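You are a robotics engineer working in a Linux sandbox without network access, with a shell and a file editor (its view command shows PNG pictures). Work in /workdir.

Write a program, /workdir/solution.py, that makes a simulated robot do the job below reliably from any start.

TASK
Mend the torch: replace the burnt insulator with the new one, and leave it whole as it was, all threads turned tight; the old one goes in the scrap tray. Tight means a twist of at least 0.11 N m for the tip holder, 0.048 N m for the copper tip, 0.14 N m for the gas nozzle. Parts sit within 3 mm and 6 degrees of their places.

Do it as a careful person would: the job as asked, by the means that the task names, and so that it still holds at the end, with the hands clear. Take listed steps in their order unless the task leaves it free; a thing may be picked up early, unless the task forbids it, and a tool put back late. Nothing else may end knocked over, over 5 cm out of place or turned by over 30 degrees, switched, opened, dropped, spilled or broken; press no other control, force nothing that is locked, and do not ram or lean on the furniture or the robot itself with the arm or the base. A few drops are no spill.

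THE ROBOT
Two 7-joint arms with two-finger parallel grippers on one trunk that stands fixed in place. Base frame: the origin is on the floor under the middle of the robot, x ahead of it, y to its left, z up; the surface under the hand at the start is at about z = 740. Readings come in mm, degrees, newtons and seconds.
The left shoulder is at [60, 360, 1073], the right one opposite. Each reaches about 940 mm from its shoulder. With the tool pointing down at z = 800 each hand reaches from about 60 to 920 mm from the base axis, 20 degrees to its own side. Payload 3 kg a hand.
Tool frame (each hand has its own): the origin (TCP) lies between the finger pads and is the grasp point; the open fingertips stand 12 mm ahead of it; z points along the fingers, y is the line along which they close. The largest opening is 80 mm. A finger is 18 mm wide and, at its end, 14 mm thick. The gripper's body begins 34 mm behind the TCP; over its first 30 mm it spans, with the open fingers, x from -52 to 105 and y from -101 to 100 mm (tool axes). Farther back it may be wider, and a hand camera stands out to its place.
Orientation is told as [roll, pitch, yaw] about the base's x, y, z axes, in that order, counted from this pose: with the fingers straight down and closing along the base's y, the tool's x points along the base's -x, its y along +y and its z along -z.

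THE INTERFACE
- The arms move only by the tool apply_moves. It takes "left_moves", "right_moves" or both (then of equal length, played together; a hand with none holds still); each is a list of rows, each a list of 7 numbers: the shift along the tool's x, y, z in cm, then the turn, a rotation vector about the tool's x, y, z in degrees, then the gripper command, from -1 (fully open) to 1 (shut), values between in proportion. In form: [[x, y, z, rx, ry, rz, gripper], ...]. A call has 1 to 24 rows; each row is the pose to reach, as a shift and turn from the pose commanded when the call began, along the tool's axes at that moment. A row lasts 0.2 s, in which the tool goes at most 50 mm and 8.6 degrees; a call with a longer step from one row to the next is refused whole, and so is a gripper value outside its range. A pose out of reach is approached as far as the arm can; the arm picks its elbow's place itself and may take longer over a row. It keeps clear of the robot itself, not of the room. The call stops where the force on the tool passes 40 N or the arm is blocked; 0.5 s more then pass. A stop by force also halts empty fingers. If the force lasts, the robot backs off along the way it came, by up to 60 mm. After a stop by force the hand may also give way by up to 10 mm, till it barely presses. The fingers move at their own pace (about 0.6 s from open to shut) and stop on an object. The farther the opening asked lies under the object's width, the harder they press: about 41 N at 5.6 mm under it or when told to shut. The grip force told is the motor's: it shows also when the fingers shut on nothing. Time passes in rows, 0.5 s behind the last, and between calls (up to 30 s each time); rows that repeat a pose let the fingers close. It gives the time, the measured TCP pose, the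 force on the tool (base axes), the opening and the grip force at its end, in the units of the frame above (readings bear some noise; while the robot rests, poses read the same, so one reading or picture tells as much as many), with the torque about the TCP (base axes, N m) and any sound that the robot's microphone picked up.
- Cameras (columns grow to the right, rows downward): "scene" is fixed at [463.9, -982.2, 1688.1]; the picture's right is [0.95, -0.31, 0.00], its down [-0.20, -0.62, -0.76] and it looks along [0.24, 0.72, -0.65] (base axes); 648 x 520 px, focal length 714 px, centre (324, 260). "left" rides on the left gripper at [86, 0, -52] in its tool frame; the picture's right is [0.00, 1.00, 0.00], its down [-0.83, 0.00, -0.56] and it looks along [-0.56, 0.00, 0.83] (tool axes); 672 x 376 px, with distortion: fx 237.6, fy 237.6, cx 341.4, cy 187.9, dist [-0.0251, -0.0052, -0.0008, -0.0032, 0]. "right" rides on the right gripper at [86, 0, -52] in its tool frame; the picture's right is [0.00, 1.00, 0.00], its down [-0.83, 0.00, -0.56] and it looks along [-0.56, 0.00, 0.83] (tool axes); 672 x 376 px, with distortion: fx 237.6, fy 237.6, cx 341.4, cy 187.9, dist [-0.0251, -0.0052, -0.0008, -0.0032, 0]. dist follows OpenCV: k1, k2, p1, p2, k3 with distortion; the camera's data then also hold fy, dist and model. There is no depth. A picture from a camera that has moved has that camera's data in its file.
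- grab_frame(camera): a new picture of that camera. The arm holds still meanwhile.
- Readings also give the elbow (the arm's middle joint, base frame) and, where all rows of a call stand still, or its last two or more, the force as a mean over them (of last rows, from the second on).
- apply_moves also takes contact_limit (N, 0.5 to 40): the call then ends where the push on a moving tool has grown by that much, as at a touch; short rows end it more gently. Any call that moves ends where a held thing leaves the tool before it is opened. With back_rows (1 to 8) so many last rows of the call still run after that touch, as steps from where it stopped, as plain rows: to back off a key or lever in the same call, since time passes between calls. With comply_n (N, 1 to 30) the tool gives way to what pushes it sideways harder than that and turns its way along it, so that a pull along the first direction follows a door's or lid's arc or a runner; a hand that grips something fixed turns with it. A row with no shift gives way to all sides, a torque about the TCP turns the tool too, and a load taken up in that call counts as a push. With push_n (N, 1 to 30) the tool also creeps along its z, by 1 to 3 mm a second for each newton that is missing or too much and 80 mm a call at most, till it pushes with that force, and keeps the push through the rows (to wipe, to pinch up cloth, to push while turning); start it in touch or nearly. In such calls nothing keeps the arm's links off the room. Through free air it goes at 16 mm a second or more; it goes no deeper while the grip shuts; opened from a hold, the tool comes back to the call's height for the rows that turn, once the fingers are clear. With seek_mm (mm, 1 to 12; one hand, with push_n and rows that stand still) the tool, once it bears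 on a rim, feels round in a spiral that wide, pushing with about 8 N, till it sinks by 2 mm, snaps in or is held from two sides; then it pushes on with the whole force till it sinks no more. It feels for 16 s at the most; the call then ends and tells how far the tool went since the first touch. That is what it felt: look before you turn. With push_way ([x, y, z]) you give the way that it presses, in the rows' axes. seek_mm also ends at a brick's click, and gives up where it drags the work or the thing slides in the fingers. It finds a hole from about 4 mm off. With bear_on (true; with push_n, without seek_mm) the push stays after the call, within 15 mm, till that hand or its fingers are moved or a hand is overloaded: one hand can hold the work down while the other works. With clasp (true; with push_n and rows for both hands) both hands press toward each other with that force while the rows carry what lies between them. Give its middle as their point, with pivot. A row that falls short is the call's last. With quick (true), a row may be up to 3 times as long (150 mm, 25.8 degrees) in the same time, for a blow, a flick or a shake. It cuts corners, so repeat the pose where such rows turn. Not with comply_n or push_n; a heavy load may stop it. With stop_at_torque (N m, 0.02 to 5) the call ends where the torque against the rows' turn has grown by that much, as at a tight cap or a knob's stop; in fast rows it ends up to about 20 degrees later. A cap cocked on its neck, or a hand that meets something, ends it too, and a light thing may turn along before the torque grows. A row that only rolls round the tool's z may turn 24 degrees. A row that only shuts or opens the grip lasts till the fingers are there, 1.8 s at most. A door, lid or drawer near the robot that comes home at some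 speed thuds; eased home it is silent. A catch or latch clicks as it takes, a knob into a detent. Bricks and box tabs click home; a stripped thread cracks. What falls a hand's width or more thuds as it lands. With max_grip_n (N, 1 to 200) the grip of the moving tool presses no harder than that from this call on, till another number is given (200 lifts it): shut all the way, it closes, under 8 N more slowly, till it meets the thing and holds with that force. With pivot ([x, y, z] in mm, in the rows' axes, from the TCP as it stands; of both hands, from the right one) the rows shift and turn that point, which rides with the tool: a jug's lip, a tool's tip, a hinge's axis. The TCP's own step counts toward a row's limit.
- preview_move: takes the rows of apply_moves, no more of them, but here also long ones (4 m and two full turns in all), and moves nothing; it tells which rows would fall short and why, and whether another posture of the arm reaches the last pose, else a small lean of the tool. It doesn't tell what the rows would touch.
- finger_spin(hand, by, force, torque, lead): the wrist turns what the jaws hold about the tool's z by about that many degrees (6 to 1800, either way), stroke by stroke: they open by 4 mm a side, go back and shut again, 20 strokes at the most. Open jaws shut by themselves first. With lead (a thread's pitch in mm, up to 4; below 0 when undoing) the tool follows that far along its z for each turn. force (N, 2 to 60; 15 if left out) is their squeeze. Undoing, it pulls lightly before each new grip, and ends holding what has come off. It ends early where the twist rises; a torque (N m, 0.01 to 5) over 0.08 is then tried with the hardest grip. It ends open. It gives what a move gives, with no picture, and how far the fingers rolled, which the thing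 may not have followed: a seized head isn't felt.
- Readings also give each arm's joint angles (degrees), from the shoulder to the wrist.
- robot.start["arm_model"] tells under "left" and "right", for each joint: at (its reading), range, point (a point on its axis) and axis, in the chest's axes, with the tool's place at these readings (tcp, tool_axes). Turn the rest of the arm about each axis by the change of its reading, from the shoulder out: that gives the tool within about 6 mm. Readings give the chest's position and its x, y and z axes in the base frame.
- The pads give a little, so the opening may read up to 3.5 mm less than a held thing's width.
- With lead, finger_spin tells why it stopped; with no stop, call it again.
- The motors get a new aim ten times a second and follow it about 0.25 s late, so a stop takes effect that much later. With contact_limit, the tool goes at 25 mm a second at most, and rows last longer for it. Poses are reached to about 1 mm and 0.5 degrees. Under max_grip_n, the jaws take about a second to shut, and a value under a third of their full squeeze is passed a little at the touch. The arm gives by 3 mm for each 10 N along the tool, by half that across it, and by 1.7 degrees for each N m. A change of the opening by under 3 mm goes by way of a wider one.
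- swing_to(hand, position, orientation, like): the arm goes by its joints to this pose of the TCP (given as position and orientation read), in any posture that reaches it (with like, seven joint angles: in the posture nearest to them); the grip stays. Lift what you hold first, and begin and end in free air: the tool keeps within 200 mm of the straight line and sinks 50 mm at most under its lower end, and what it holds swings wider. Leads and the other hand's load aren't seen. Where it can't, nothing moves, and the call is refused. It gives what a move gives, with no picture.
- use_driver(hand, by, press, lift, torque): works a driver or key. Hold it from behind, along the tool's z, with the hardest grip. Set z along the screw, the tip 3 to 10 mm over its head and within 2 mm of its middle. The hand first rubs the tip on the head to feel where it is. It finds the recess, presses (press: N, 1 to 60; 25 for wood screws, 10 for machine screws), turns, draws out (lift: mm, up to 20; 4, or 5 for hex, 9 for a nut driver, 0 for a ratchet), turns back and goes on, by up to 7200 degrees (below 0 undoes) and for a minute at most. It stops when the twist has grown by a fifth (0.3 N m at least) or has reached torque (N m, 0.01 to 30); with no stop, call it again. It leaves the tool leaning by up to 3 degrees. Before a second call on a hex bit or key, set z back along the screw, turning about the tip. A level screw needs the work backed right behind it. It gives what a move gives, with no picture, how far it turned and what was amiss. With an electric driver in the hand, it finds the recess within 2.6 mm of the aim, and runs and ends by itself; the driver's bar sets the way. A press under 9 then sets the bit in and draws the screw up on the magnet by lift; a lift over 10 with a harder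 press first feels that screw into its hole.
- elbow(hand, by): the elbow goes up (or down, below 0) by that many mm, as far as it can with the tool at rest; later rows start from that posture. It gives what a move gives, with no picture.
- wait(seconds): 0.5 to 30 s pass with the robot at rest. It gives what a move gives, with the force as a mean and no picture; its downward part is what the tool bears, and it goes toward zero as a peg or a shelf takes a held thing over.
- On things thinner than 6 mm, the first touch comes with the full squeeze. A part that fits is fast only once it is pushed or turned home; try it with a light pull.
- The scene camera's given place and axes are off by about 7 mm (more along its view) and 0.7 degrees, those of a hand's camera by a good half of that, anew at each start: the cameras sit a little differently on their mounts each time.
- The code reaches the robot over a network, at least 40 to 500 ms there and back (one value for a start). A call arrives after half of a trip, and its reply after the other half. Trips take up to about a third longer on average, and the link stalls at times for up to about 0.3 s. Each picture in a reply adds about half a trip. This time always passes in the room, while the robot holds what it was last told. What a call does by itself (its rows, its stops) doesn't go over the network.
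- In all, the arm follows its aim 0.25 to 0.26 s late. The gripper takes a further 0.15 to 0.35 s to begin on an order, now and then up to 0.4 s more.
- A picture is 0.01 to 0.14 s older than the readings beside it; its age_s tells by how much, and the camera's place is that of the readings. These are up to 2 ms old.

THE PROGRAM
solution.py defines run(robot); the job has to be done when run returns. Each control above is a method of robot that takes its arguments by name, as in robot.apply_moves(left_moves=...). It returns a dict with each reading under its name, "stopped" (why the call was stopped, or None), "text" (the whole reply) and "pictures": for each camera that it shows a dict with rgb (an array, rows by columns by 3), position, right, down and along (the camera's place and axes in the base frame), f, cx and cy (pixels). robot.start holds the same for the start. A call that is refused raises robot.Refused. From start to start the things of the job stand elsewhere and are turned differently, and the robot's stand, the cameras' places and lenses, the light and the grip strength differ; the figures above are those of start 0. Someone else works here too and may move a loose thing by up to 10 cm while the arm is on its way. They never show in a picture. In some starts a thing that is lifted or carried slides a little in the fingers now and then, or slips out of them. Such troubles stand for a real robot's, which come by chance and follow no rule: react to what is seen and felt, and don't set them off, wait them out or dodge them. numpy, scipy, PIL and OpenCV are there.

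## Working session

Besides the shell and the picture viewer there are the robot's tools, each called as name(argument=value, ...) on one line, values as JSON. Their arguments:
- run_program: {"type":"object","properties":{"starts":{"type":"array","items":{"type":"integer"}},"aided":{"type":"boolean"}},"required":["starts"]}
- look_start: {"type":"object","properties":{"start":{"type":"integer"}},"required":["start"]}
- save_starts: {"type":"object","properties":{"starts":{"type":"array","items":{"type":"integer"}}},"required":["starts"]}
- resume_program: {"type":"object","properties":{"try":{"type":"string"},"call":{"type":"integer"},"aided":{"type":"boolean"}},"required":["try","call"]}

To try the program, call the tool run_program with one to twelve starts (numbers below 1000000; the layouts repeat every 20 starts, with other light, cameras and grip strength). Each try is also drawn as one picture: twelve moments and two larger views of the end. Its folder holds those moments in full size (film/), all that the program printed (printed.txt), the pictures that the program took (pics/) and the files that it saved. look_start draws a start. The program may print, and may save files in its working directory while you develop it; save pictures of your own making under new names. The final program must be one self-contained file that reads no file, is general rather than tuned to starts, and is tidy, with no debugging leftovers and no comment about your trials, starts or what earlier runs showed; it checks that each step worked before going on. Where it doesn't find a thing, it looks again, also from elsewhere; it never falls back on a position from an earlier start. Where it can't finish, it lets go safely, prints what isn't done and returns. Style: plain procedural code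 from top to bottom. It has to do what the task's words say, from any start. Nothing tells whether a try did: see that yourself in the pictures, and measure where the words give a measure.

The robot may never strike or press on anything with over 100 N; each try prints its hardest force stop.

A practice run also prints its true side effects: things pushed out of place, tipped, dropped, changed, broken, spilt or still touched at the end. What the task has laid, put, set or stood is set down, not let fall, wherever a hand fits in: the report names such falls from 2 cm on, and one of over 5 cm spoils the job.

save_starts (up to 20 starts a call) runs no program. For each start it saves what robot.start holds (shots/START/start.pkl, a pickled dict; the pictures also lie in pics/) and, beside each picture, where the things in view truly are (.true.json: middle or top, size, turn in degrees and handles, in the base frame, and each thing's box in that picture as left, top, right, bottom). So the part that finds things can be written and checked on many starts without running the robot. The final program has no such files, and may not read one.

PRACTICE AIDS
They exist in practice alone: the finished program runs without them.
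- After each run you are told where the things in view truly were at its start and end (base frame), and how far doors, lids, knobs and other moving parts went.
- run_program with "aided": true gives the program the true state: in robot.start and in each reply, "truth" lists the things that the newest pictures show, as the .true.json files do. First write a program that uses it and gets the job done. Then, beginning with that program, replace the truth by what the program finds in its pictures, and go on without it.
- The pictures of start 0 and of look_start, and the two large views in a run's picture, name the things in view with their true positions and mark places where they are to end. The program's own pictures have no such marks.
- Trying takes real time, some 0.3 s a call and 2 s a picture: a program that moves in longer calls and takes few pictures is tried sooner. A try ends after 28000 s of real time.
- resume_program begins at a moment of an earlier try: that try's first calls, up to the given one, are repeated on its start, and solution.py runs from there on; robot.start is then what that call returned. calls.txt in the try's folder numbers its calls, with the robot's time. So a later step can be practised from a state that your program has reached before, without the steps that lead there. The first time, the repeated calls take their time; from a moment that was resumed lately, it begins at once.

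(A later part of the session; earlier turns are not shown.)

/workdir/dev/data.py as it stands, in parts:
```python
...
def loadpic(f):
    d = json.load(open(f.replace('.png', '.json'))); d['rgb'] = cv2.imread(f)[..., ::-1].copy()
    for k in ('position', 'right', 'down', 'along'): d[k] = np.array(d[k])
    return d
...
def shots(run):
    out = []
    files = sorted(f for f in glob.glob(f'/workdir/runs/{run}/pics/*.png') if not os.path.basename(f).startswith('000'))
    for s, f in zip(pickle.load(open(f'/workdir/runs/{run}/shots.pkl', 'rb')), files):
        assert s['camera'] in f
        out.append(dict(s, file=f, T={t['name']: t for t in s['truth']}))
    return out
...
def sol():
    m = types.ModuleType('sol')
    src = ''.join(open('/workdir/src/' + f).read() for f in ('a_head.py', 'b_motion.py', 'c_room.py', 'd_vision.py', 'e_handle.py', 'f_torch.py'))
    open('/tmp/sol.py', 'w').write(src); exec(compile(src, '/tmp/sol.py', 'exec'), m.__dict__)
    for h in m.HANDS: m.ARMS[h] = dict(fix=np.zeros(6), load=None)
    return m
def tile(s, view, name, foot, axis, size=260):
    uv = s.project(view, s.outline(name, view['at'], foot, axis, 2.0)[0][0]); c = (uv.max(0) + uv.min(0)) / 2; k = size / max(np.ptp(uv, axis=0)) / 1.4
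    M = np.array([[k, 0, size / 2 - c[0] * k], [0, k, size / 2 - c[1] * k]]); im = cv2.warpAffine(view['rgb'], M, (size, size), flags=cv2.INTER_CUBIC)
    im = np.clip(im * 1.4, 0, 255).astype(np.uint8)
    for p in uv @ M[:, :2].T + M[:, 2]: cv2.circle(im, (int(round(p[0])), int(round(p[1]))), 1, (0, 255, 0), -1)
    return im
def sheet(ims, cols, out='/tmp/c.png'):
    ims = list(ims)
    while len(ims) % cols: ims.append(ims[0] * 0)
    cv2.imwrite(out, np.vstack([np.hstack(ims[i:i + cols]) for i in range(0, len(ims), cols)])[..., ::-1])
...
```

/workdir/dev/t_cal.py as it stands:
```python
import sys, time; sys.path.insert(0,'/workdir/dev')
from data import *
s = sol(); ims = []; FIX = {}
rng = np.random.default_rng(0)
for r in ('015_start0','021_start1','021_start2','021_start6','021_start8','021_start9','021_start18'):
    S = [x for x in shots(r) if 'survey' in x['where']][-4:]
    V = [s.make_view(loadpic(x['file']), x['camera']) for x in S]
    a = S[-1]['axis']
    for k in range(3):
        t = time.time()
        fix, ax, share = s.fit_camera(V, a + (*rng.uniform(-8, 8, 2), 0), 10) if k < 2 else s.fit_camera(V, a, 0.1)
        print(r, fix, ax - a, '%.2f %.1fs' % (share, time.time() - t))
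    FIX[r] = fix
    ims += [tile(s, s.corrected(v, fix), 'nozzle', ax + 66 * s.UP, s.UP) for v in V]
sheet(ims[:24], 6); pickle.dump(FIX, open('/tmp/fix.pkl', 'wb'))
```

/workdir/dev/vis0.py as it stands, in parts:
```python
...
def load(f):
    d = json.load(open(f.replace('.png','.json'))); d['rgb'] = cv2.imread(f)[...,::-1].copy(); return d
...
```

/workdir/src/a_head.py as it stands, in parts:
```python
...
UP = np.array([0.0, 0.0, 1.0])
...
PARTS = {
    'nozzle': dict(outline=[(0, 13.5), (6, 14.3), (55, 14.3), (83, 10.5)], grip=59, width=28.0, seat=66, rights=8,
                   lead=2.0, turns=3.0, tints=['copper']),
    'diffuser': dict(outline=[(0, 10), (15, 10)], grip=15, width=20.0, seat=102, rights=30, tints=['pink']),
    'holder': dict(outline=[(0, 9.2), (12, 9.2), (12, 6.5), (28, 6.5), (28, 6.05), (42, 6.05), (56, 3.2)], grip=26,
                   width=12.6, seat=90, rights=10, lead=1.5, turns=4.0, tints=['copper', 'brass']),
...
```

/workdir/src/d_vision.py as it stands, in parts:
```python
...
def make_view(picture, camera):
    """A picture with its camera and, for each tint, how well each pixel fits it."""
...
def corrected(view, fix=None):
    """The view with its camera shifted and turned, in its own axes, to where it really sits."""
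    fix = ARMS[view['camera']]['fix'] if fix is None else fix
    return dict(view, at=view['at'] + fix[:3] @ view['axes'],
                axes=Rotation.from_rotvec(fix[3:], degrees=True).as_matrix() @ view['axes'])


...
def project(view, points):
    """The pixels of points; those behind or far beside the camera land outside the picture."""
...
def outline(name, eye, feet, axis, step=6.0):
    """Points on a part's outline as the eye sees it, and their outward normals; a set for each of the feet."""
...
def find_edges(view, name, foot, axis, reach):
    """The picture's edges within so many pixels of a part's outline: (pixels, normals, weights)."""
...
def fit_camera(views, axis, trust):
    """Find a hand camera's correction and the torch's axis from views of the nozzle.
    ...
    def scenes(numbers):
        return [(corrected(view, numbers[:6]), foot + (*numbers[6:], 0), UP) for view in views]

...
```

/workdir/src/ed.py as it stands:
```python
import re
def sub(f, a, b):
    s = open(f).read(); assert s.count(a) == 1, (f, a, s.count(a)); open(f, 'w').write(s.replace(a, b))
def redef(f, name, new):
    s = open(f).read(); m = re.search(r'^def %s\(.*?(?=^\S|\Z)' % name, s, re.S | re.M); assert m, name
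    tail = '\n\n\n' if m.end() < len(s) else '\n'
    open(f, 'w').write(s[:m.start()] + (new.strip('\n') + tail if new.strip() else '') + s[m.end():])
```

View /tmp/a.png

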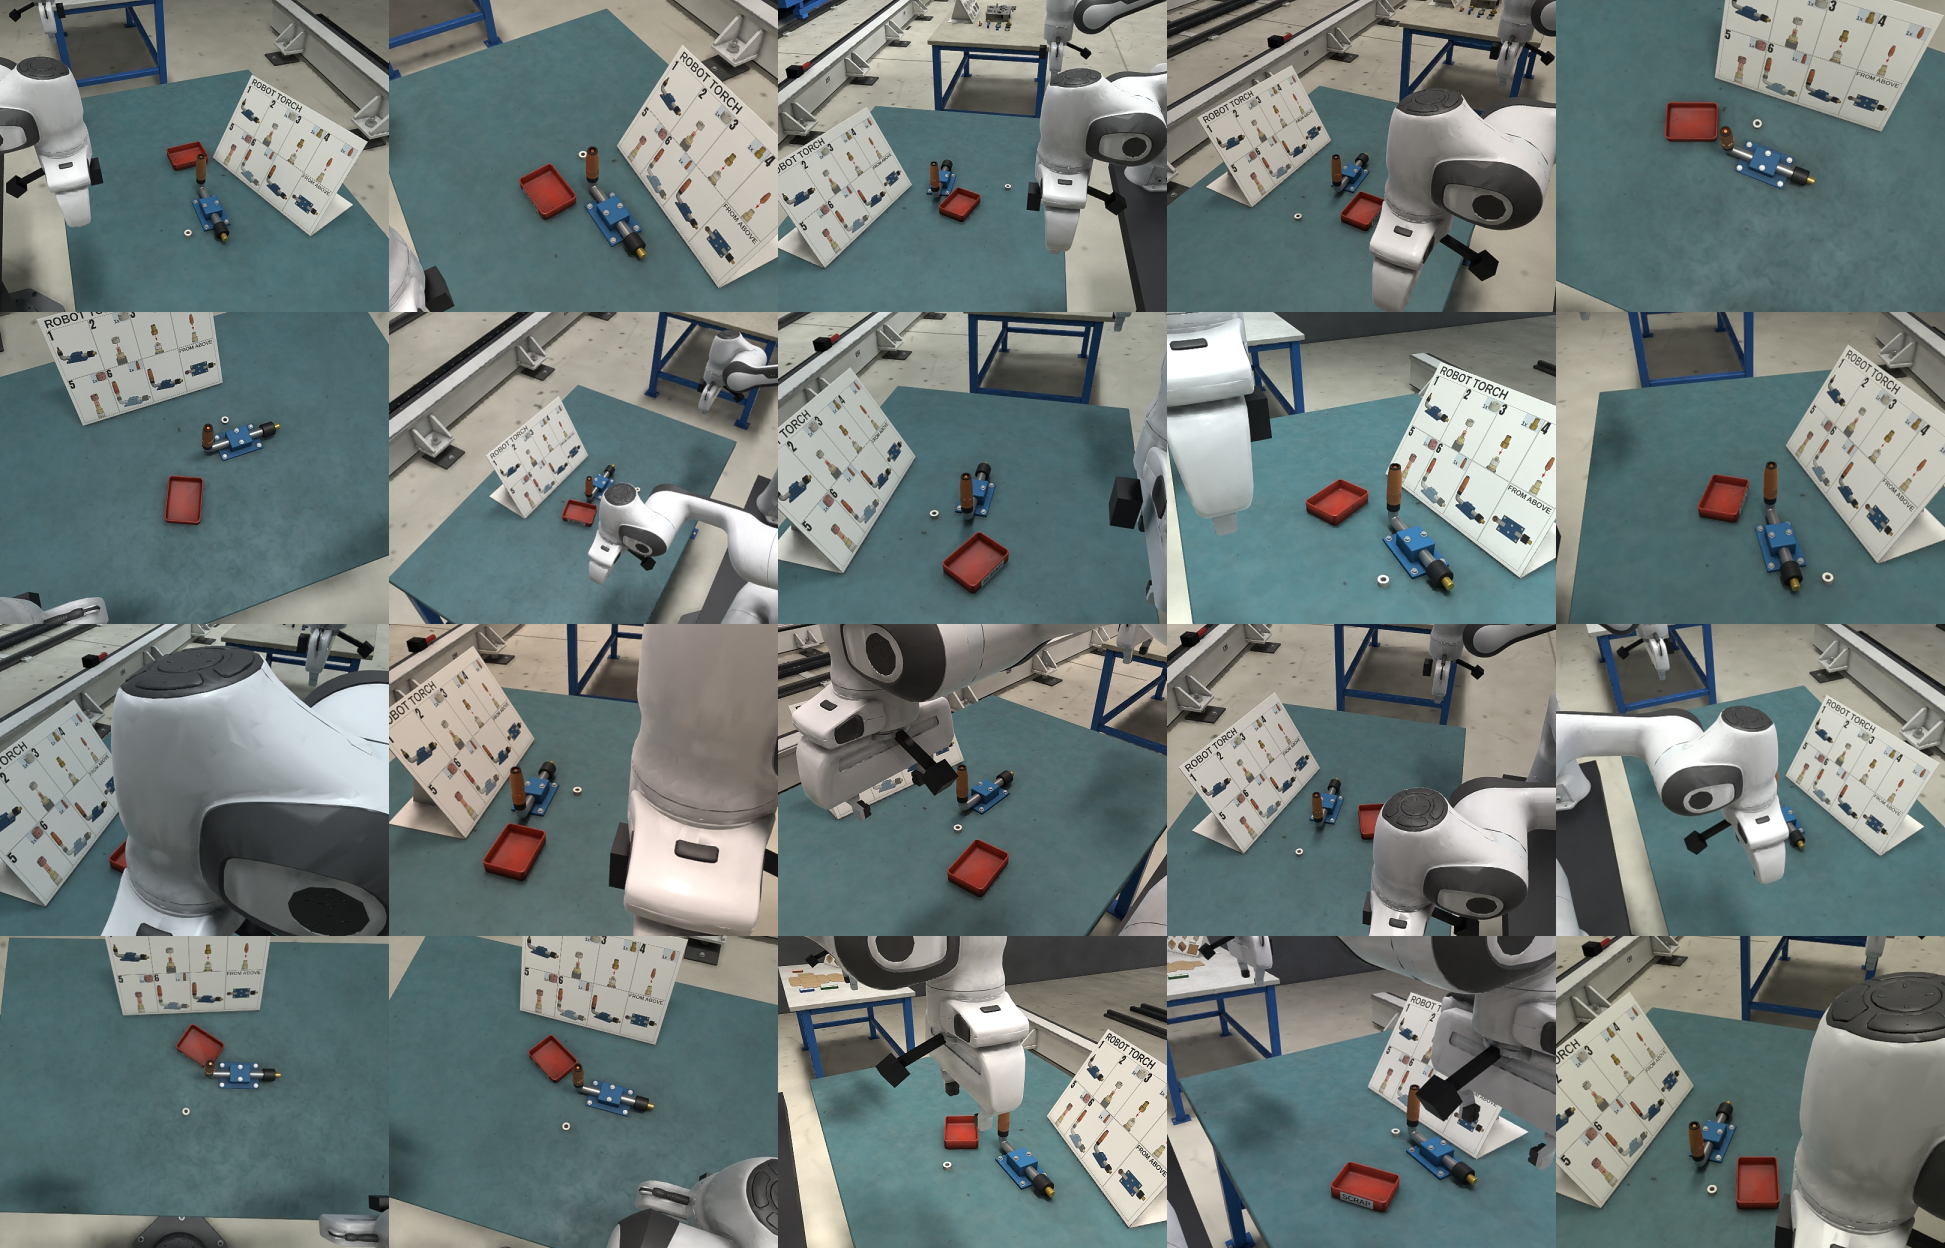

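View /tmp/b.png

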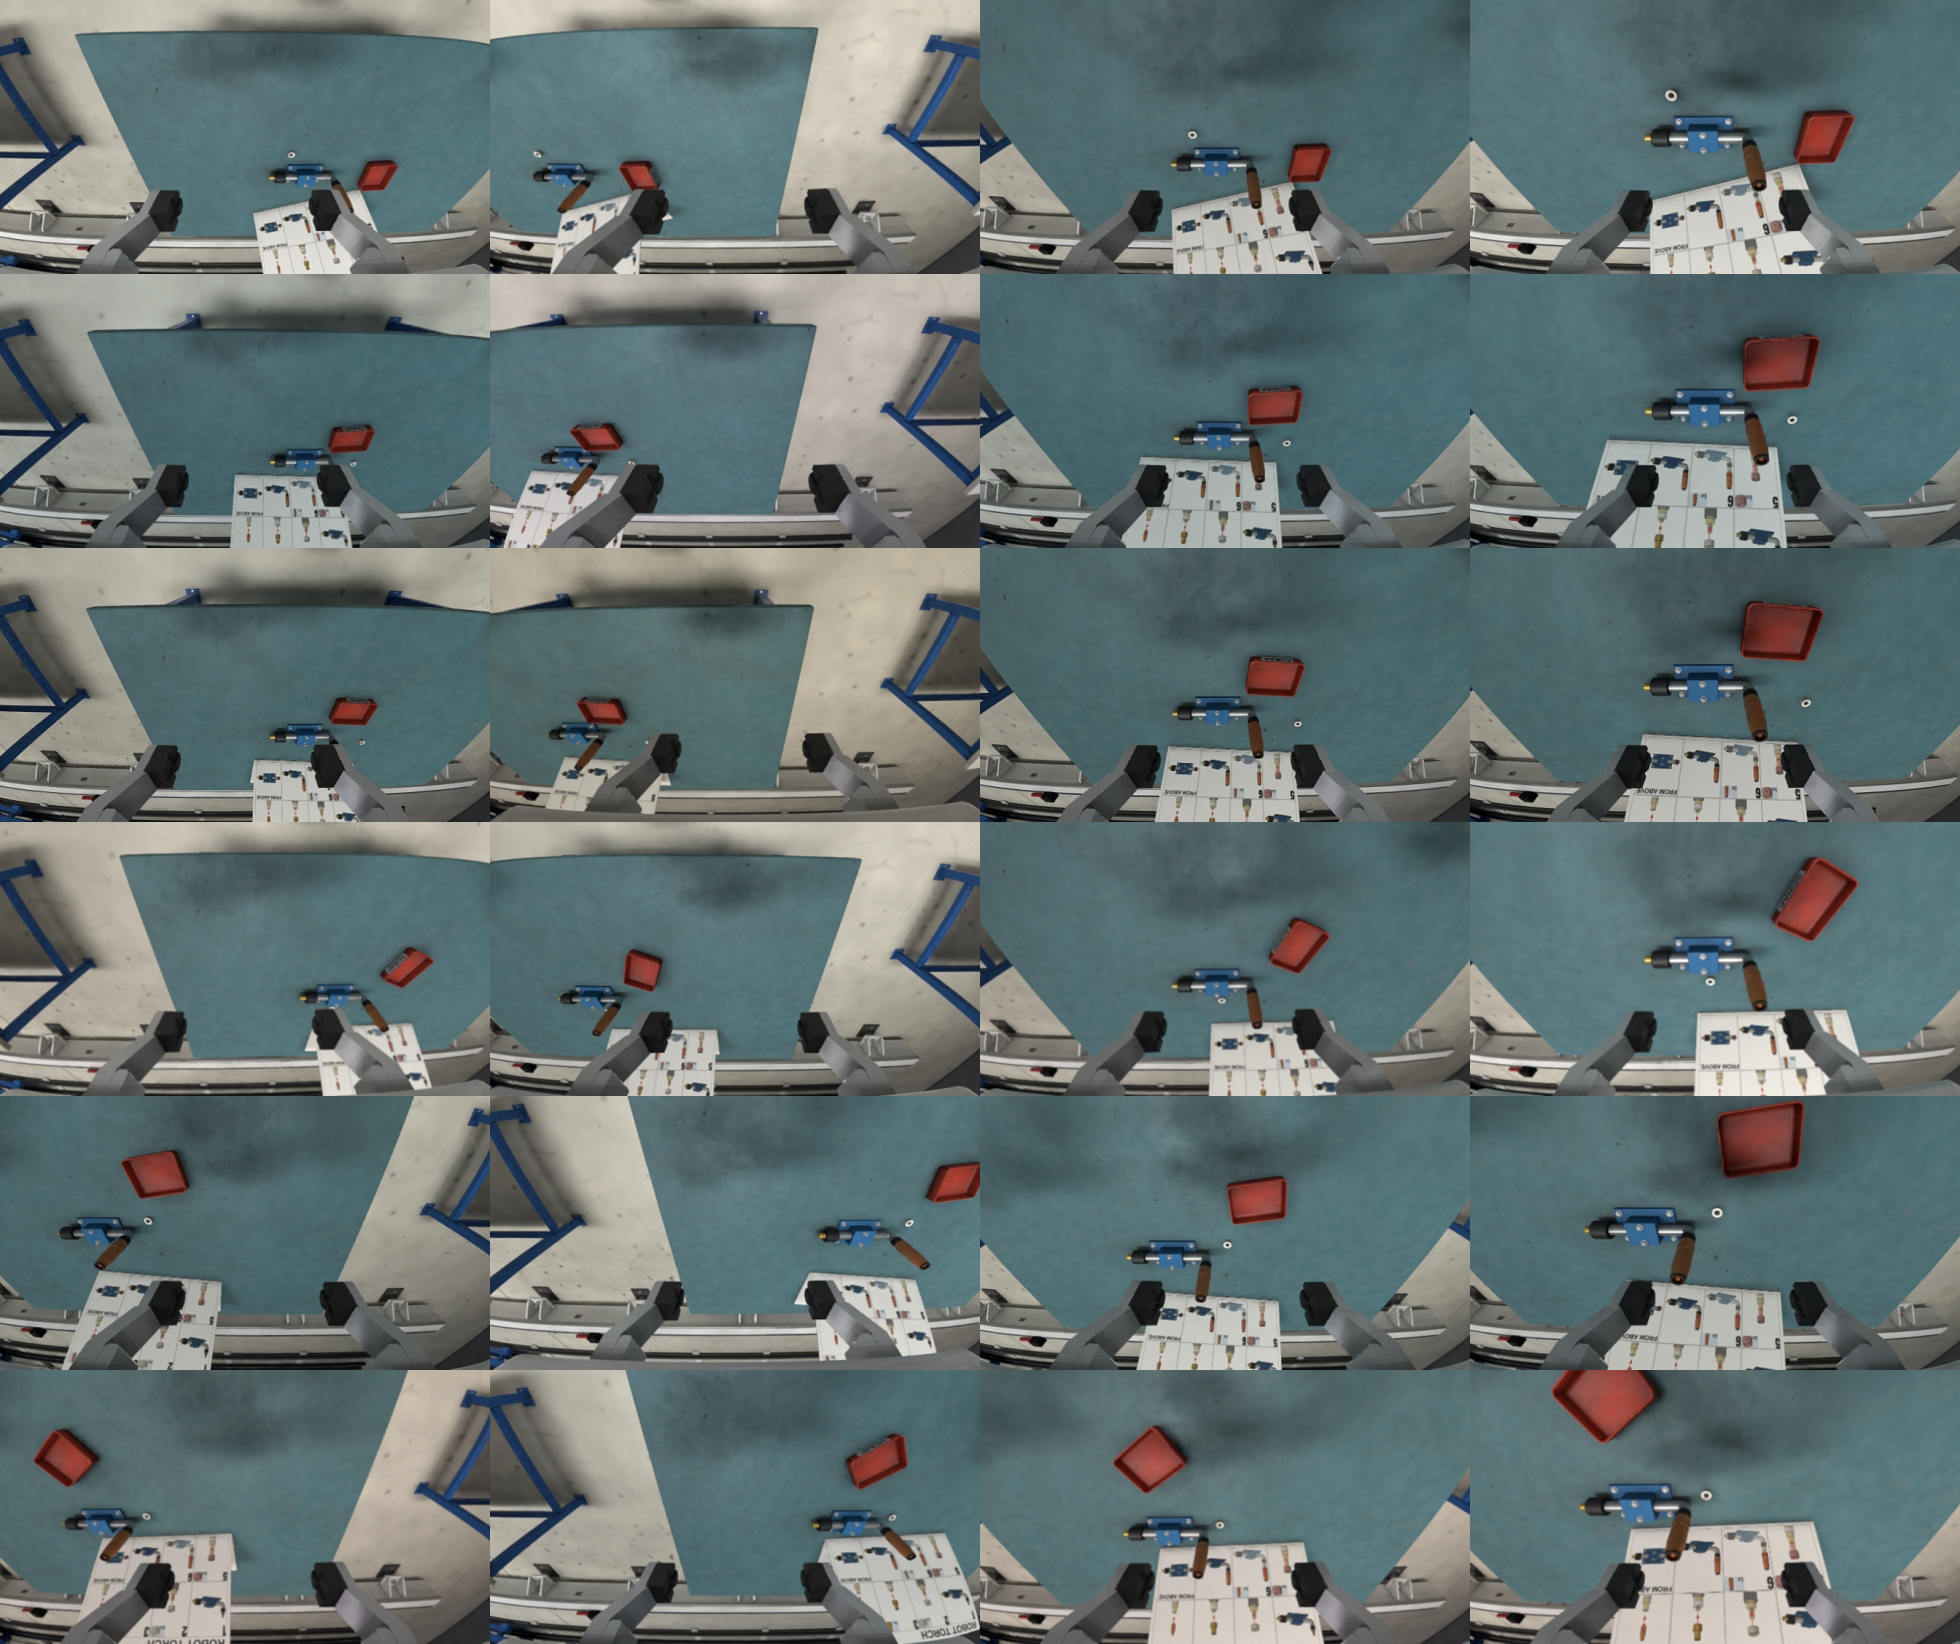

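```bash
cd /workdir; grep -h "# axis" runs/015_start0/log.txt runs/021_start{1,2,6,8,9,18}/log.txt; cat > dev/t_dims.py <<'E'
import sys, time; sys.path.insert(0,'/workdir/dev')
from data import *
from scipy.optimize import least_squares
s = sol(); UP = s.UP
RUNS = ('015_start0','021_start1','021_start2','021_start6','021_start8','021_start9','021_start18')
D = []
for r in RUNS:
    A = shots(r); S = [x for x in A if 'survey' in x['where']][-4:]
    V = [s.make_view(loadpic(x['file']), x['camera']) for x in S]
    a = A[-1]['axis']
    fix, ax, share = s.fit_camera(V, a, 0.01)
    print(r, a, fix, ax - a, share)
    D.append((V, a, fix))
def setdims(p):
    s.PARTS['nozzle']['outline'] = [(0 + p[0], 13.5 + p[1]), (6 + p[0], 14.3 + p[2]), (55 + p[3], 14.3 + p[2]), (83 + p[4], 10.5 + p[5])]
p = np.zeros(6); F = np.array([d[2] for d in D])
for it in range(4):
    setdims(p)
    E = [[s.find_edges(s.corrected(v, f), 'nozzle', a + 66 * UP, UP, 2.0) for v in V] for (V, a, _), f in zip(D, F)]
    n0 = len(E[0][0][0])
    def res(x):
        setdims(x[:6]); out = []
        for (V, a, _), f, e in zip(D, x[6:].reshape(-1, 6), E):
            for v, (px, nn, w) in zip(V, e):
                c = s.corrected(v, f); q = s.project(c, s.outline('nozzle', c['at'], a + 66 * UP, UP, 2.0)[0][0])
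                if len(q) != len(px): q = px + 5 * nn
                out.append(((q - px) * nn).sum(1) * w)
            out.append(f * np.array([0.2] * 3 + [2.0] * 3))
        return np.concatenate(out)
    r = least_squares(res, np.r_[p, F.ravel()], loss='cauchy', f_scale=0.5)
    p, F = r.x[:6], r.x[6:].reshape(-1, 6)
    print(p, r.cost)
print(F)
setdims(p)
ims=[]
for (V,a,_),f in zip(D,F): ims += [tile(s, s.corrected(v, f), 'nozzle', a + 66 * UP, UP, 400) for v in V]
sheet(ims[:16],4)
E
python dev/t_dims.py
```

```text
   # axis [ 760.1 -100.2  740. ]
   # axis [ 810.1 -100.2  740. ]
   # axis [760.1 -99.8 740. ]
   # axis [710.   0. 740.]
   # axis [ 760.  -100.1  740. ]
   # axis [759.8   0.1 740. ]
   # axis [660.1  49.8 740. ]
015_start0 [ 760.1 -100.2  740. ] [ 0.82 -3.35 -4.11  1.04 -0.5   0.32] [-0.55 -0.54  0.  ] 0.9057692307692308
021_start1 [ 810.12 -100.16  740.  ] [-6.59  0.59 -1.86  0.02 -1.2   0.25] [-0. -0.  0.] 0.8038461538461539
021_start2 [760.09 -99.79 740.  ] [ 2.11  1.77  6.41  1.01 -0.02  0.18] [-0.45  0.    0.  ] 0.9019230769230769
021_start6 [710.04   0.05 740.  ] [0.84 0.28 1.29 0.91 0.03 0.02] [-0.47 -0.92  0.  ] 0.9538461538461539
021_start8 [ 759.98 -100.13  740.  ] [ 1.48 -3.97 -6.37  1.1  -0.25  0.54] [0.51 0.79 0.  ] 0.9096153846153846
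021_start9 [759.85   0.05 740.  ] [ 3.92 -1.09  1.16  1.15 -0.37  0.33] [ 0.3  -0.93  0.  ] 0.925
021_start18 [660.09  49.83 740.  ] [ 3.19 -1.34  5.58  0.76 -0.22 -0.18] [0. 0. 0.] 0.926923076923077
[0. 0. 0. 0. 0. 0.] 419.9465536590575
[0. 0. 0. 0. 0. 0.] 419.9465536590575
[0. 0. 0. 0. 0. 0.] 419.9465536590575
[0. 0. 0. 0. 0. 0.] 419.9465536590575
[[ 0.82 -3.35 -4.11  1.04 -0.5   0.32]
 [-6.59  0.59 -1.86  0.02 -1.2   0.25]
 [ 2.11  1.77  6.41  1.01 -0.02  0.18]
 [ 0.84  0.28  1.29  0.91  0.03  0.02]
 [ 1.48 -3.97 -6.37  1.1  -0.25  0.54]
 [ 3.92 -1.09  1.16  1.15 -0.37  0.33]
 [ 3.19 -1.34  5.58  0.76 -0.22 -0.18]]
```

View /tmp/c.png

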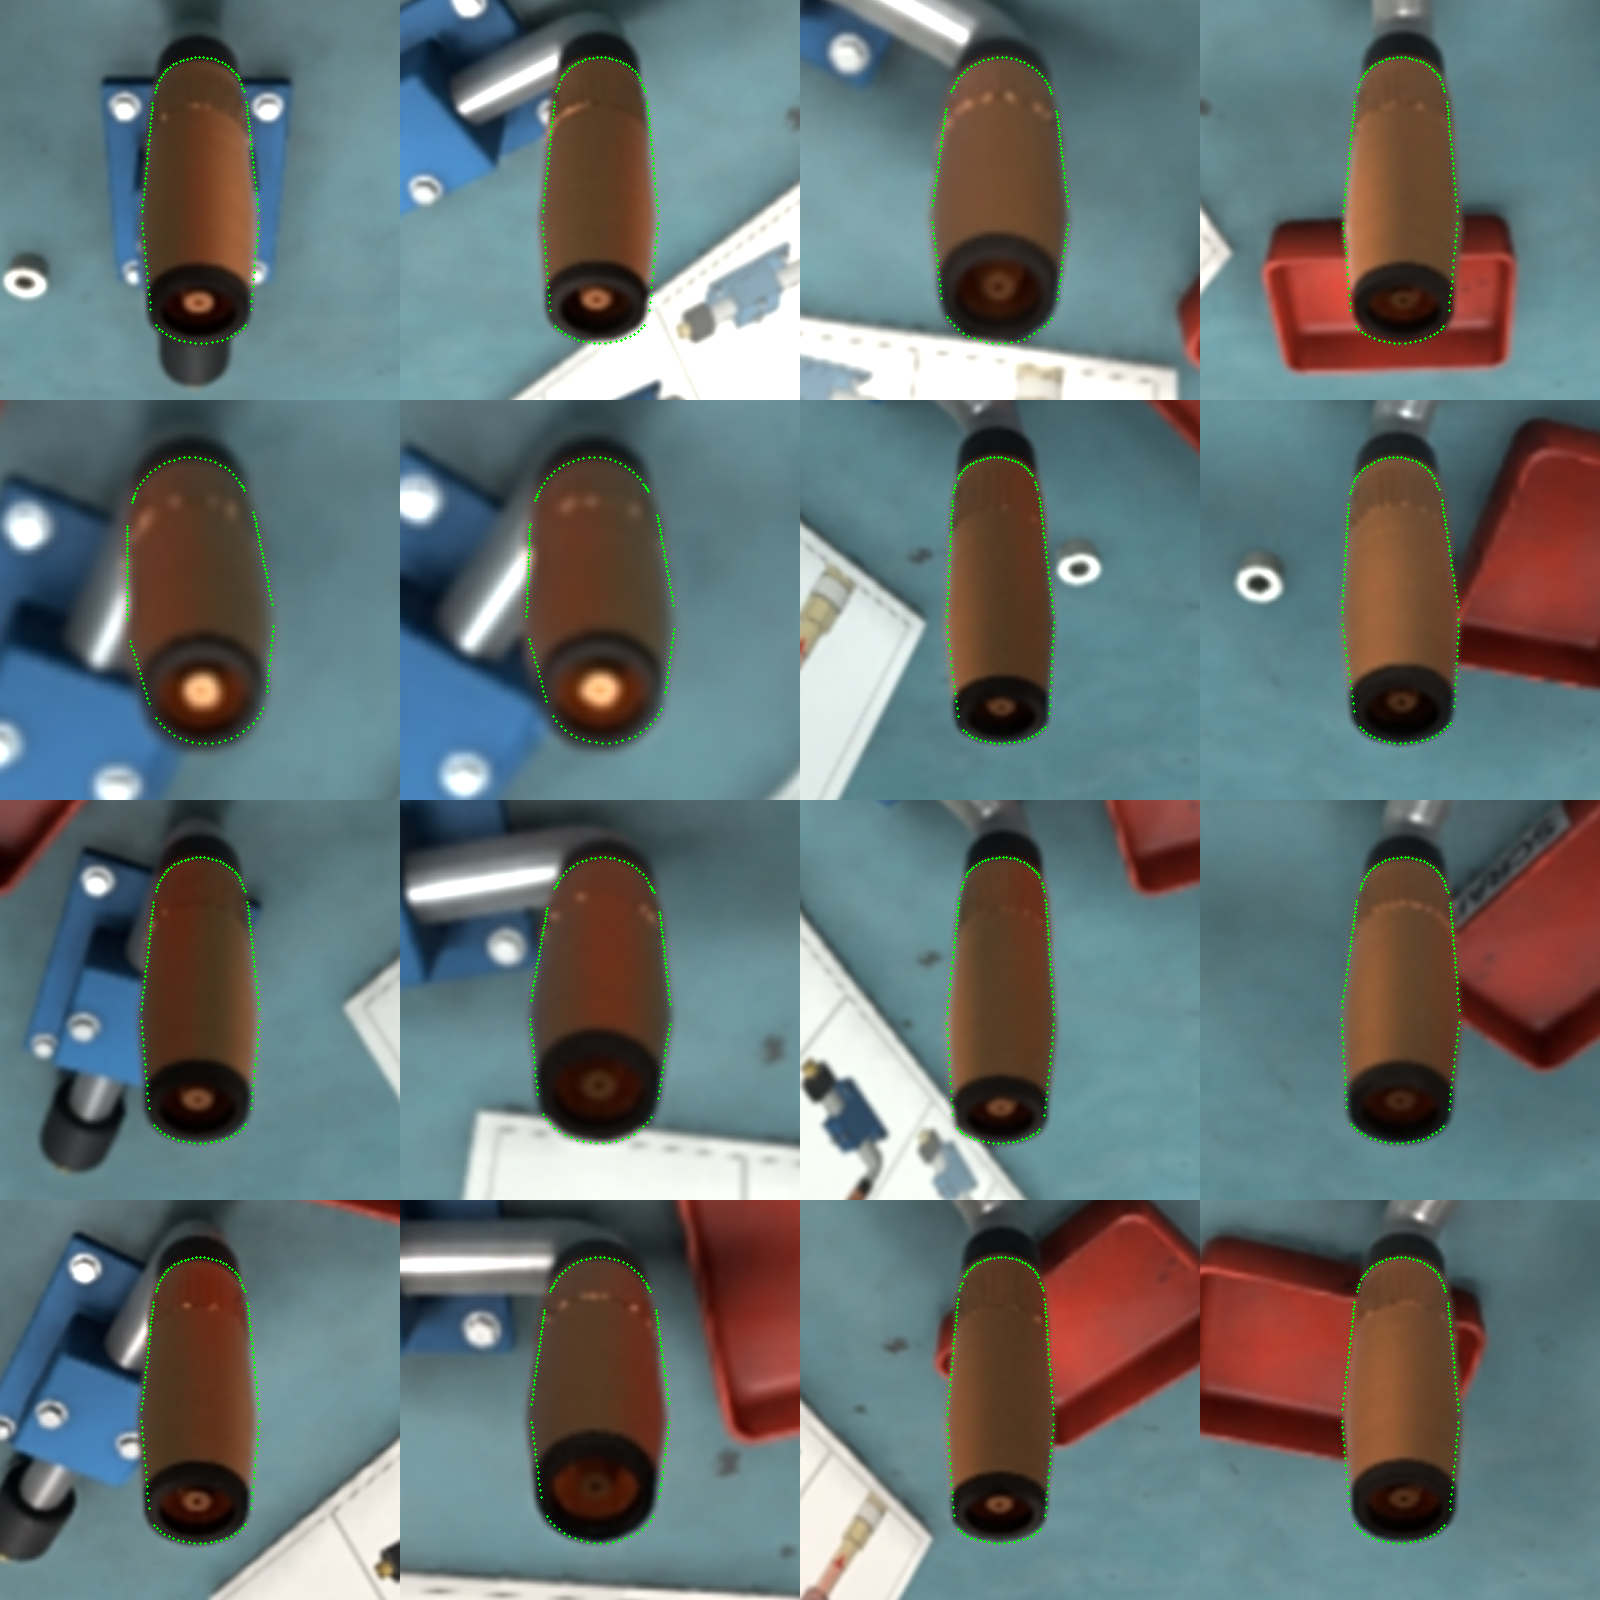

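```bash
cd /workdir/src; python - <<'E'
from ed import *
redef('d_vision.py','fit_edges','''
def fit_edges(name, scenes, guess, stiffness, reaches=(4, 2.5, 2), start=None):
    """Fit numbers so that a part's outline lies on the edges; scenes(numbers) lists (view, foot, axis).

    Gives the numbers and the share of the outline that lies on edges.
    """
    numbers = np.array(guess if start is None else start, float)
    for reach in reaches:
        edges = [find_edges(view, name, foot, axis, reach) for view, foot, axis in scenes(numbers)]
        pixels, normals, weights = (np.concatenate(rows) for rows in zip(*edges))

        def misses(trial):
            drawn = [project(view, outline(name, view['at'], foot, axis, 2.0)[0][0]) for view, foot, axis in scenes(trial)]
            return ((np.concatenate(drawn) - pixels) * normals).sum(1)

        def costs(trial):
            return np.concatenate([weights * reach / 3 * np.arctan(misses(trial) * 3 / reach), (trial - guess) * stiffness])

        numbers = least_squares(costs, numbers, max_nfev=12).x
    return numbers, np.mean((weights > 0.2) & (np.abs(misses(numbers)) < 0.9))
''')
E
cd ..; sed -i 's/(0 + p\[0\], 13.5 + p\[1\]), (6 + p\[0\], 14.3 + p\[2\]), (55 + p\[3\], 14.3 + p\[2\]), (83 + p\[4\], 10.5 + p\[5\])/(0 + p[0], 13.5 + p[1]), (6 + p[0], 14.3 + p[2]), (54 + p[3], 14.3 + p[2]), (82 + p[4], 10.5 + p[5])/; s/^p = np.zeros(6)/p = np.array([0,0,0,0.1,0.5,0.])/' dev/t_dims.py; python dev/t_dims.py
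```

```text
015_start0 [ 760.1 -100.2  740. ] [ 1.12 -2.21 -4.07  0.77 -0.51  0.57] [-0. -0.  0.] 0.7307692307692307
021_start1 [ 810.12 -100.16  740.  ] [-5.49  0.58 -1.88  0.02 -0.89 -0.08] [-0. -0.  0.] 0.8038461538461539
021_start2 [760.09 -99.79 740.  ] [ 2.18  2.41  6.75  0.85  0.04 -0.18] [-0.  0.  0.] 0.825
021_start6 [710.04   0.05 740.  ] [ 3.12  0.34  0.75  0.95  0.54 -0.73] [-0. -0.  0.] 0.7365384615384616
021_start8 [ 759.98 -100.13  740.  ] [-0.28 -2.4  -6.71  0.48 -0.62  1.11] [0. 0. 0.] 0.6807692307692308
021_start9 [759.85   0.05 740.  ] [ 4.96 -1.67 -0.1   1.2  -0.23  0.06] [ 0. -0.  0.] 0.7192307692307692
021_start18 [660.09  49.83 740.  ] [ 3.21 -1.    5.68  0.66 -0.21 -0.2 ] [0. 0. 0.] 0.925
[-0.75  0.27  0.02  0.25  0.57  0.06] 313.818006635734
[-0.75  0.27  0.02  0.25  0.57  0.06] 313.7334704826442
[-0.76  0.27  0.02  0.24  0.57  0.06] 313.7121740474083
[-0.76  0.27  0.02  0.24  0.57  0.06] 312.98772591937706
[[ 0.99 -2.31 -4.23  0.65 -0.55  0.7 ]
 [-5.68  0.48 -1.89 -0.06 -0.94 -0.03]
 [ 2.17  2.43  6.63  0.7   0.03 -0.19]
 [ 3.32  0.29  0.6   0.85  0.61 -0.76]
 [-0.47 -2.37 -6.86  0.33 -0.67  1.17]
 [ 4.93 -1.79 -0.19  1.12 -0.25  0.03]
 [ 3.28 -1.    5.49  0.5  -0.19 -0.19]]
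```

```bash
cd /workdir; cat > dev/t_res.py <<'E'
import sys, time; sys.path.insert(0,'/workdir/dev')
from data import *
s = sol(); UP = s.UP
s.PARTS['nozzle']['outline'] = [(-0.75, 13.8), (5.25, 14.3), (54.25, 14.3), (82.6, 10.55)]
for r in ('015_start0','021_start1','021_start2','021_start6','021_start8','021_start9','021_start18'):
    A = shots(r); S = [x for x in A if 'survey' in x['where']][-4:]
    P = [loadpic(x['file']) for x in S]
    V = [s.make_view(p, x['camera']) for p, x in zip(P, S)]
    a = A[-1]['axis']
    fix, ax, share = s.fit_camera(V, a, 10)
    print(r, a, fix, ax - a, share)
    for v, p, x in zip(V, P, S):
        c = s.corrected(v, fix); h = x['camera']
        n, sh = s.fit_edges('nozzle', lambda q: [(c, a + 66 * UP + (*q, 0), UP)], np.zeros(2), np.ones(2) * 0.1)
        R = s.Rotation.from_euler('xyz', x['reply'][h + '_orientation'], degrees=True).as_matrix() @ np.diag([-1., 1, -1])
        print('    ', n, '%.2f' % sh, p.get('age_s'), x['reply'][h + '_position'], x['reply'][h + '_orientation'], 'cmd', x['arm']['place'], R.T @ (v['at'] - x['reply'][h + '_position']))
E
python dev/t_res.py; cat runs/021_start6/pics/011_right.json
```

```text
015_start0 [ 760.1 -100.2  740. ] [ 0.98 -1.27 -3.71  0.25 -0.45  0.25] [-0.56 -0.57  0.  ] 0.9076923076923077
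     [-0.55 -0.7 ] 0.92 0.044 [757.7, -76.7, 925.4] [0.0, 0.0, -89.8] cmd [760. -75. 925.] [ 85.5  -0.4 -51.3]
     [-0.86 -0.51] 0.93 0.03 [738.3, -87.8, 925.5] [0.1, -0.3, -29.8] cmd [738.35 -87.5  925.  ] [ 86.18  -0.68 -51.25]
     [-0.32 -0.37] 0.94 0.026 [759.8, -99.6, 955.2] [-0.1, 0.1, 30.3] cmd [ 760. -100.  955.] [ 87.31  -0.89 -51.55]
     [-0.55 -0.64] 0.90 0.024 [761.1, -127.0, 924.0] [0.1, 0.2, 89.8] cmd [ 760. -125.  925.] [ 87.28   0.49 -51.39]
021_start1 [ 810.12 -100.16  740.  ] [-1.13 -0.52 -1.72  0.1   0.29 -0.7 ] [-0.7  -0.82  0.  ] 0.9307692307692308
     [-0.71 -0.97] 0.92 0.034 [793.8, -77.9, 1041.0] [0.1, -0.1, -66.9] cmd [ 793.8  -77.9 1041. ] [ 86.6   -0.77 -51.35]
     [-0.65 -0.91] 0.89 0.02 [795.4, -81.9, 1039.1] [0.1, -0.2, -56.3] cmd [ 795.4  -81.9 1039.1] [ 86.77  -0.7  -51.8 ]
     [-0.83 -0.73] 0.95 0.039 [778.7, -137.4, 920.2] [0.2, -0.1, 49.0] cmd [ 777.28 -137.8   920.  ] [ 87.9    0.8  -51.35]
     [-0.63 -0.89] 0.98 0.036 [818.7, -124.7, 925.4] [0.2, -0.2, 108.9] cmd [ 818.19 -123.62  925.  ] [ 86.15   0.88 -51.  ]
021_start2 [760.09 -99.79 740.  ] [ 2.16  2.38  6.22  0.64 -0.02  0.2 ] [-0.51  0.12  0.  ] 0.9403846153846154
     [-0.62  0.05] 0.94 0.038 [750.4, -76.8, 927.3] [0.2, -0.1, -69.6] cmd [751.3  -76.56 925.  ] [ 86.64  -0.64 -51.25]
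     [-0.39  0.18] 0.93 0.027 [760.5, -99.5, 954.7] [-0.1, 0.0, -9.2] cmd [ 760. -100.  955.] [ 87.33   0.56 -51.4 ]
     [-0.49  0.25] 0.94 0.05 [728.0, -138.5, 919.6] [0.0, 0.1, 50.3] cmd [ 728.11 -138.51  920.  ] [ 86.86   0.1  -51.35]
     [-0.41 -0.11] 0.96 0.043 [768.7, -123.4, 925.4] [0.0, 0.0, 110.5] cmd [ 768.7  -123.44  925.  ] [ 86.19   1.05 -51.  ]
021_start6 [710.04   0.05 740.  ] [0.91 1.29 1.22 0.44 0.06 0.03] [-0.48 -0.94  0.  ] 0.948076923076923
     [-0.51 -0.93] 0.95 0.042 [698.4, 21.1, 926.1] [0.1, 0.0, -60.9] cmd [697.89  21.87 925.  ] [ 85.63  -0.78 -50.8 ]
     [-0.3  -0.92] 0.98 0.039 [709.3, 0.1, 954.2] [0.0, 0.0, -0.8] cmd [710.   0. 955.] [ 86.7   -0.71 -51.5 ]
     [-0.65 -1.18] 0.94 0.022 [684.0, -42.4, 919.5] [0.1, 0.0, 59.1] cmd [684.23 -42.85 920.  ] [ 87.88  -0.29 -51.  ]
     [-0.43 -0.89] 0.93 0.039 [722.6, -21.7, 925.1] [0.1, 0.0, 119.0] cmd [722.11 -21.87 925.  ] [ 87.42   1.21 -51.1 ]
021_start8 [ 759.98 -100.13  740.  ] [ 1.87 -2.6  -6.62  0.53 -0.13  0.47] [0.54 0.8  0.  ] 0.9115384615384615
     [0.45 0.95] 0.91 0.088 [750.6, -77.7, 924.3] [0.1, -0.1, -69.6] cmd [751.3  -76.56 925.  ] [ 86.73   1.01 -51.55]
     [0.82 0.77] 0.94 0.096 [760.4, -99.1, 955.3] [0.0, 0.0, -9.3] cmd [ 760. -100.  955.] [ 85.85   0.74 -51.2 ]
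     [0.48 0.67] 0.95 0.069 [728.3, -139.0, 920.1] [-0.3, 0.1, 50.5] cmd [ 728.11 -138.51  920.  ] [ 86.03  -0.09 -50.65]
     [0.45 0.85] 0.83 0.077 [768.4, -122.9, 924.8] [-0.1, -0.2, 110.6] cmd [ 768.7  -123.44  925.  ] [ 86.13  -0.34 -51.5 ]
021_start9 [759.85   0.05 740.  ] [ 4.    0.11  1.07  0.62 -0.35  0.29] [ 0.31 -0.95  0.  ] 0.9326923076923077
     [ 0.2  -0.99] 0.93 0.033 [747.4, 22.2, 923.8] [0.0, -0.1, -62.8] cmd [748.57  22.23 925.  ] [ 85.34  -0.39 -51.55]
     [ 0.59 -0.92] 0.95 0.024 [760.2, 0.1, 954.4] [-0.1, 0.0, -2.8] cmd [760.   0. 955.] [ 86.17  -0.7  -51.3 ]
     [ 0.19 -1.03] 0.95 0.022 [732.5, -42.7, 920.5] [-0.2, 0.0, 57.0] cmd [732.93 -42.04 920.  ] [ 86.74  -0.82 -50.5 ]
     [ 0.36 -1.03] 0.90 0.036 [771.4, -22.5, 925.2] [0.0, 0.1, 117.4] cmd [771.43 -22.23 925.  ] [ 87.75   0.38 -50.55]
021_start18 [660.09  49.83 740.  ] [ 3.06 -0.78  5.41  0.42 -0.3  -0.2 ] [0.13 0.18 0.  ] 0.9326923076923077
     [0.07 0.13] 0.94 0.046 [671.6, 73.7, 924.6] [-0.1, -0.1, -117.3] cmd [671.48  72.21 925.  ] [ 86.67  -0.09 -52.85]
     [0.21 0.15] 0.88 0.036 [660.2, 49.2, 955.7] [0.0, -0.3, -57.0] cmd [660.  50. 955.] [ 87.27   0.33 -52.46]
     [0.04 0.22] 0.94 0.053 [611.4, 47.5, 920.7] [-0.1, 0.0, 2.8] cmd [610.05  47.67 920.  ] [ 86.58   0.44 -52.1 ]
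     [0.13 0.09] 0.96 0.034 [649.1, 27.8, 925.0] [0.2, 0.3, 62.6] cmd [648.52  27.79 925.  ] [ 86.42   0.36 -52.35]
{"position": [656.0, 95.5, 976.9], "right": [0.8732, 0.4872, 0.0011], "down": [0.4024, -0.7227, 0.5619], "along": [0.2746, -0.4903, -0.8272], "f": 237.6, "cx": 341.4, "cy": 187.9, "fy": 237.6, "dist": [-0.0251, -0.0052, -0.0008, -0.0032, 0], "model": "radial", "age_s": 0.042}
```

```bash
cd /workdir; cat > dev/t_off.py <<'E'
import sys, time; sys.path.insert(0,'/workdir/dev')
from data import *
s = sol(); UP = s.UP; Rot = s.Rotation
C = np.array([[0,1,0],[-0.83,0,-0.56],[-0.56,0,0.83]]); C /= np.linalg.norm(C,axis=1,keepdims=True)
for r in ('015_start0','021_start1','021_start2','021_start6','021_start8','021_start9','021_start18'):
    A = shots(r); h = A[-1]['camera']; rows=[]; M=[]; b=[]; b2=[]
    for x in A:
        if x['camera'] != h: continue
        p = json.load(open(x['file'].replace('.png','.json')))
        R = Rot.from_euler('xyz', x['reply'][h + '_orientation'], degrees=True).as_matrix() @ np.diag([-1., 1, -1])
        ax = np.array([p['right'],p['down'],p['along']])
        M.append(np.hstack([np.eye(3), R])); b.append(np.array(p['position']) - x['reply'][h + '_position'] - R @ (86,0,-52))
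        b2.append(Rot.from_matrix(ax.T @ C @ R.T).as_rotvec(degrees=True))
    M=np.vstack(M); M[2::3,2]=1
    for bb in (b,b2):
        q=np.linalg.lstsq(np.vstack([M,np.eye(6)*0.01]),np.r_[np.concatenate(bb),np.zeros(6)],rcond=None)[0]
        print(r, 'world',q[:3],'tool',q[3:],'rms',(M@q-np.concatenate(bb)).reshape(-1,3).std(0))
E
python dev/t_off.py
```

```text
015_start0 world [-0.42 -0.71  6.42] tool [0.47 0.02 7.05] rms [0.17 0.22 0.26]
015_start0 world [-0.01  0.06  1.6 ] tool [ 0.01 -0.21  1.6 ] rms [0.03 0.05 0.04]
021_start1 world [-0.85 -0.15 -0.7 ] tool [ 0.46  0.06 -0.01] rms [0.2  0.25 0.29]
021_start1 world [-0.1  -0.02 -0.09] tool [-0.01 -0.21  0.03] rms [0.03 0.04 0.04]
021_start2 world [-0.65  0.07 -0.53] tool [ 0.4  -0.   -0.07] rms [0.23 0.23 0.31]
021_start2 world [ 0.08 -0.07 -0.11] tool [ 0.02 -0.21 -0.05] rms [0.08 0.04 0.1 ]
021_start6 world [-0.45 -0.89 -0.46] tool [0.48 0.06 0.19] rms [0.26 0.24 0.23]
021_start6 world [0.01 0.04 0.03] tool [-0.01 -0.21  0.02] rms [0.04 0.05 0.06]
021_start8 world [ 0.51  0.57 -0.61] tool [0.34 0.02 0.04] rms [0.21 0.22 0.26]
021_start8 world [ 0.06  0.1  -0.02] tool [ 0.01 -0.2   0.02] rms [0.03 0.04 0.07]
021_start9 world [ 0.22 -0.95 -0.72] tool [0.38 0.03 0.01] rms [0.2  0.21 0.35]
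021_start9 world [0.01 0.01 0.02] tool [ 0.01 -0.21  0.02] rms [0.04 0.05 0.04]
021_start18 world [-0.11  0.37  0.52] tool [ 0.41  0.02 -0.06] rms [0.2  0.21 0.25]
021_start18 world [-0.02 -0.06 -0.05] tool [-0.  -0.2 -0. ] rms [0.04 0.04 0.05]
```

```bash
cd /workdir; cat >> dev/data.py <<'E'
def view_of(s, x):
    p = loadpic(x['file']); h = x['camera']
    if h != 'scene':
        R = s.Rotation.from_euler('xyz', x['reply'][h + '_orientation'], degrees=True).as_matrix() @ np.diag([-1., 1, -1])
        p['position'] = x['reply'][h + '_position'] + R @ (86.4, 0, -52)
    return s.make_view(p, h)
E
sed -i "s/V = \[s.make_view(loadpic(x\['file'\]), x\['camera'\]) for x in S\]/V = [view_of(s, x) for x in S]/" dev/t_dims.py dev/t_cal.py; sed -i 's/fit_camera(V, a, 0.01)/fit_camera(V, a, 10)/' dev/t_dims.py; python dev/t_dims.py
```

```text
015_start0 [ 760.1 -100.2  740. ] [-0.2  -1.36 -2.78  0.34 -0.79  0.86] [-0.21  0.28  0.  ] 0.8807692307692307
021_start1 [ 810.12 -100.16  740.  ] [-1.46 -1.63 -0.68  0.38  0.18 -0.64] [ 0.27 -0.9   0.  ] 0.9134615384615384
021_start2 [760.09 -99.79 740.  ] [ 4.51  1.13  6.93  1.08  0.63 -0.84] [0.31 0.24 0.  ] 0.9211538461538461
021_start6 [710.04   0.05 740.  ] [ 2.01  1.    2.62  0.52  0.31 -0.4 ] [-0.03  0.23  0.  ] 0.9519230769230769
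021_start8 [ 759.98 -100.13  740.  ] [ 2.27 -1.   -4.66  0.1  -0.1   0.29] [0.01 0.49 0.  ] 0.8653846153846154
021_start9 [759.85   0.05 740.  ] [ 5.21 -0.69  2.27  0.84 -0.03 -0.17] [0.09 0.31 0.  ] 0.9211538461538461
021_start18 [660.09  49.83 740.  ] [ 3.02  0.2   5.33  0.32 -0.37 -0.24] [ 0.35 -0.02  0.  ] 0.8903846153846153
[-0.96  0.4   0.04  0.04  0.37  0.01] 259.17477309301466
[-0.96  0.4   0.04  0.04  0.37  0.01] 254.0514944679149
[-0.96  0.4   0.03  0.04  0.37  0.01] 253.67511403187564
[-0.95  0.4   0.02  0.05  0.37  0.01] 252.94562864109926
[[-0.53 -1.41 -2.92  0.13 -0.83  1.25]
 [-1.82 -1.04 -1.22  0.05  0.03 -0.34]
 [ 4.36  1.13  6.65  0.8   0.62 -0.6 ]
 [ 1.97  1.12  2.58  0.27  0.34 -0.32]
 [ 2.19 -1.06 -4.68 -0.14 -0.06  0.37]
 [ 4.92 -0.73  2.36  0.62 -0.08 -0.02]
 [ 2.95  0.27  5.25  0.02 -0.37 -0.04]]
```

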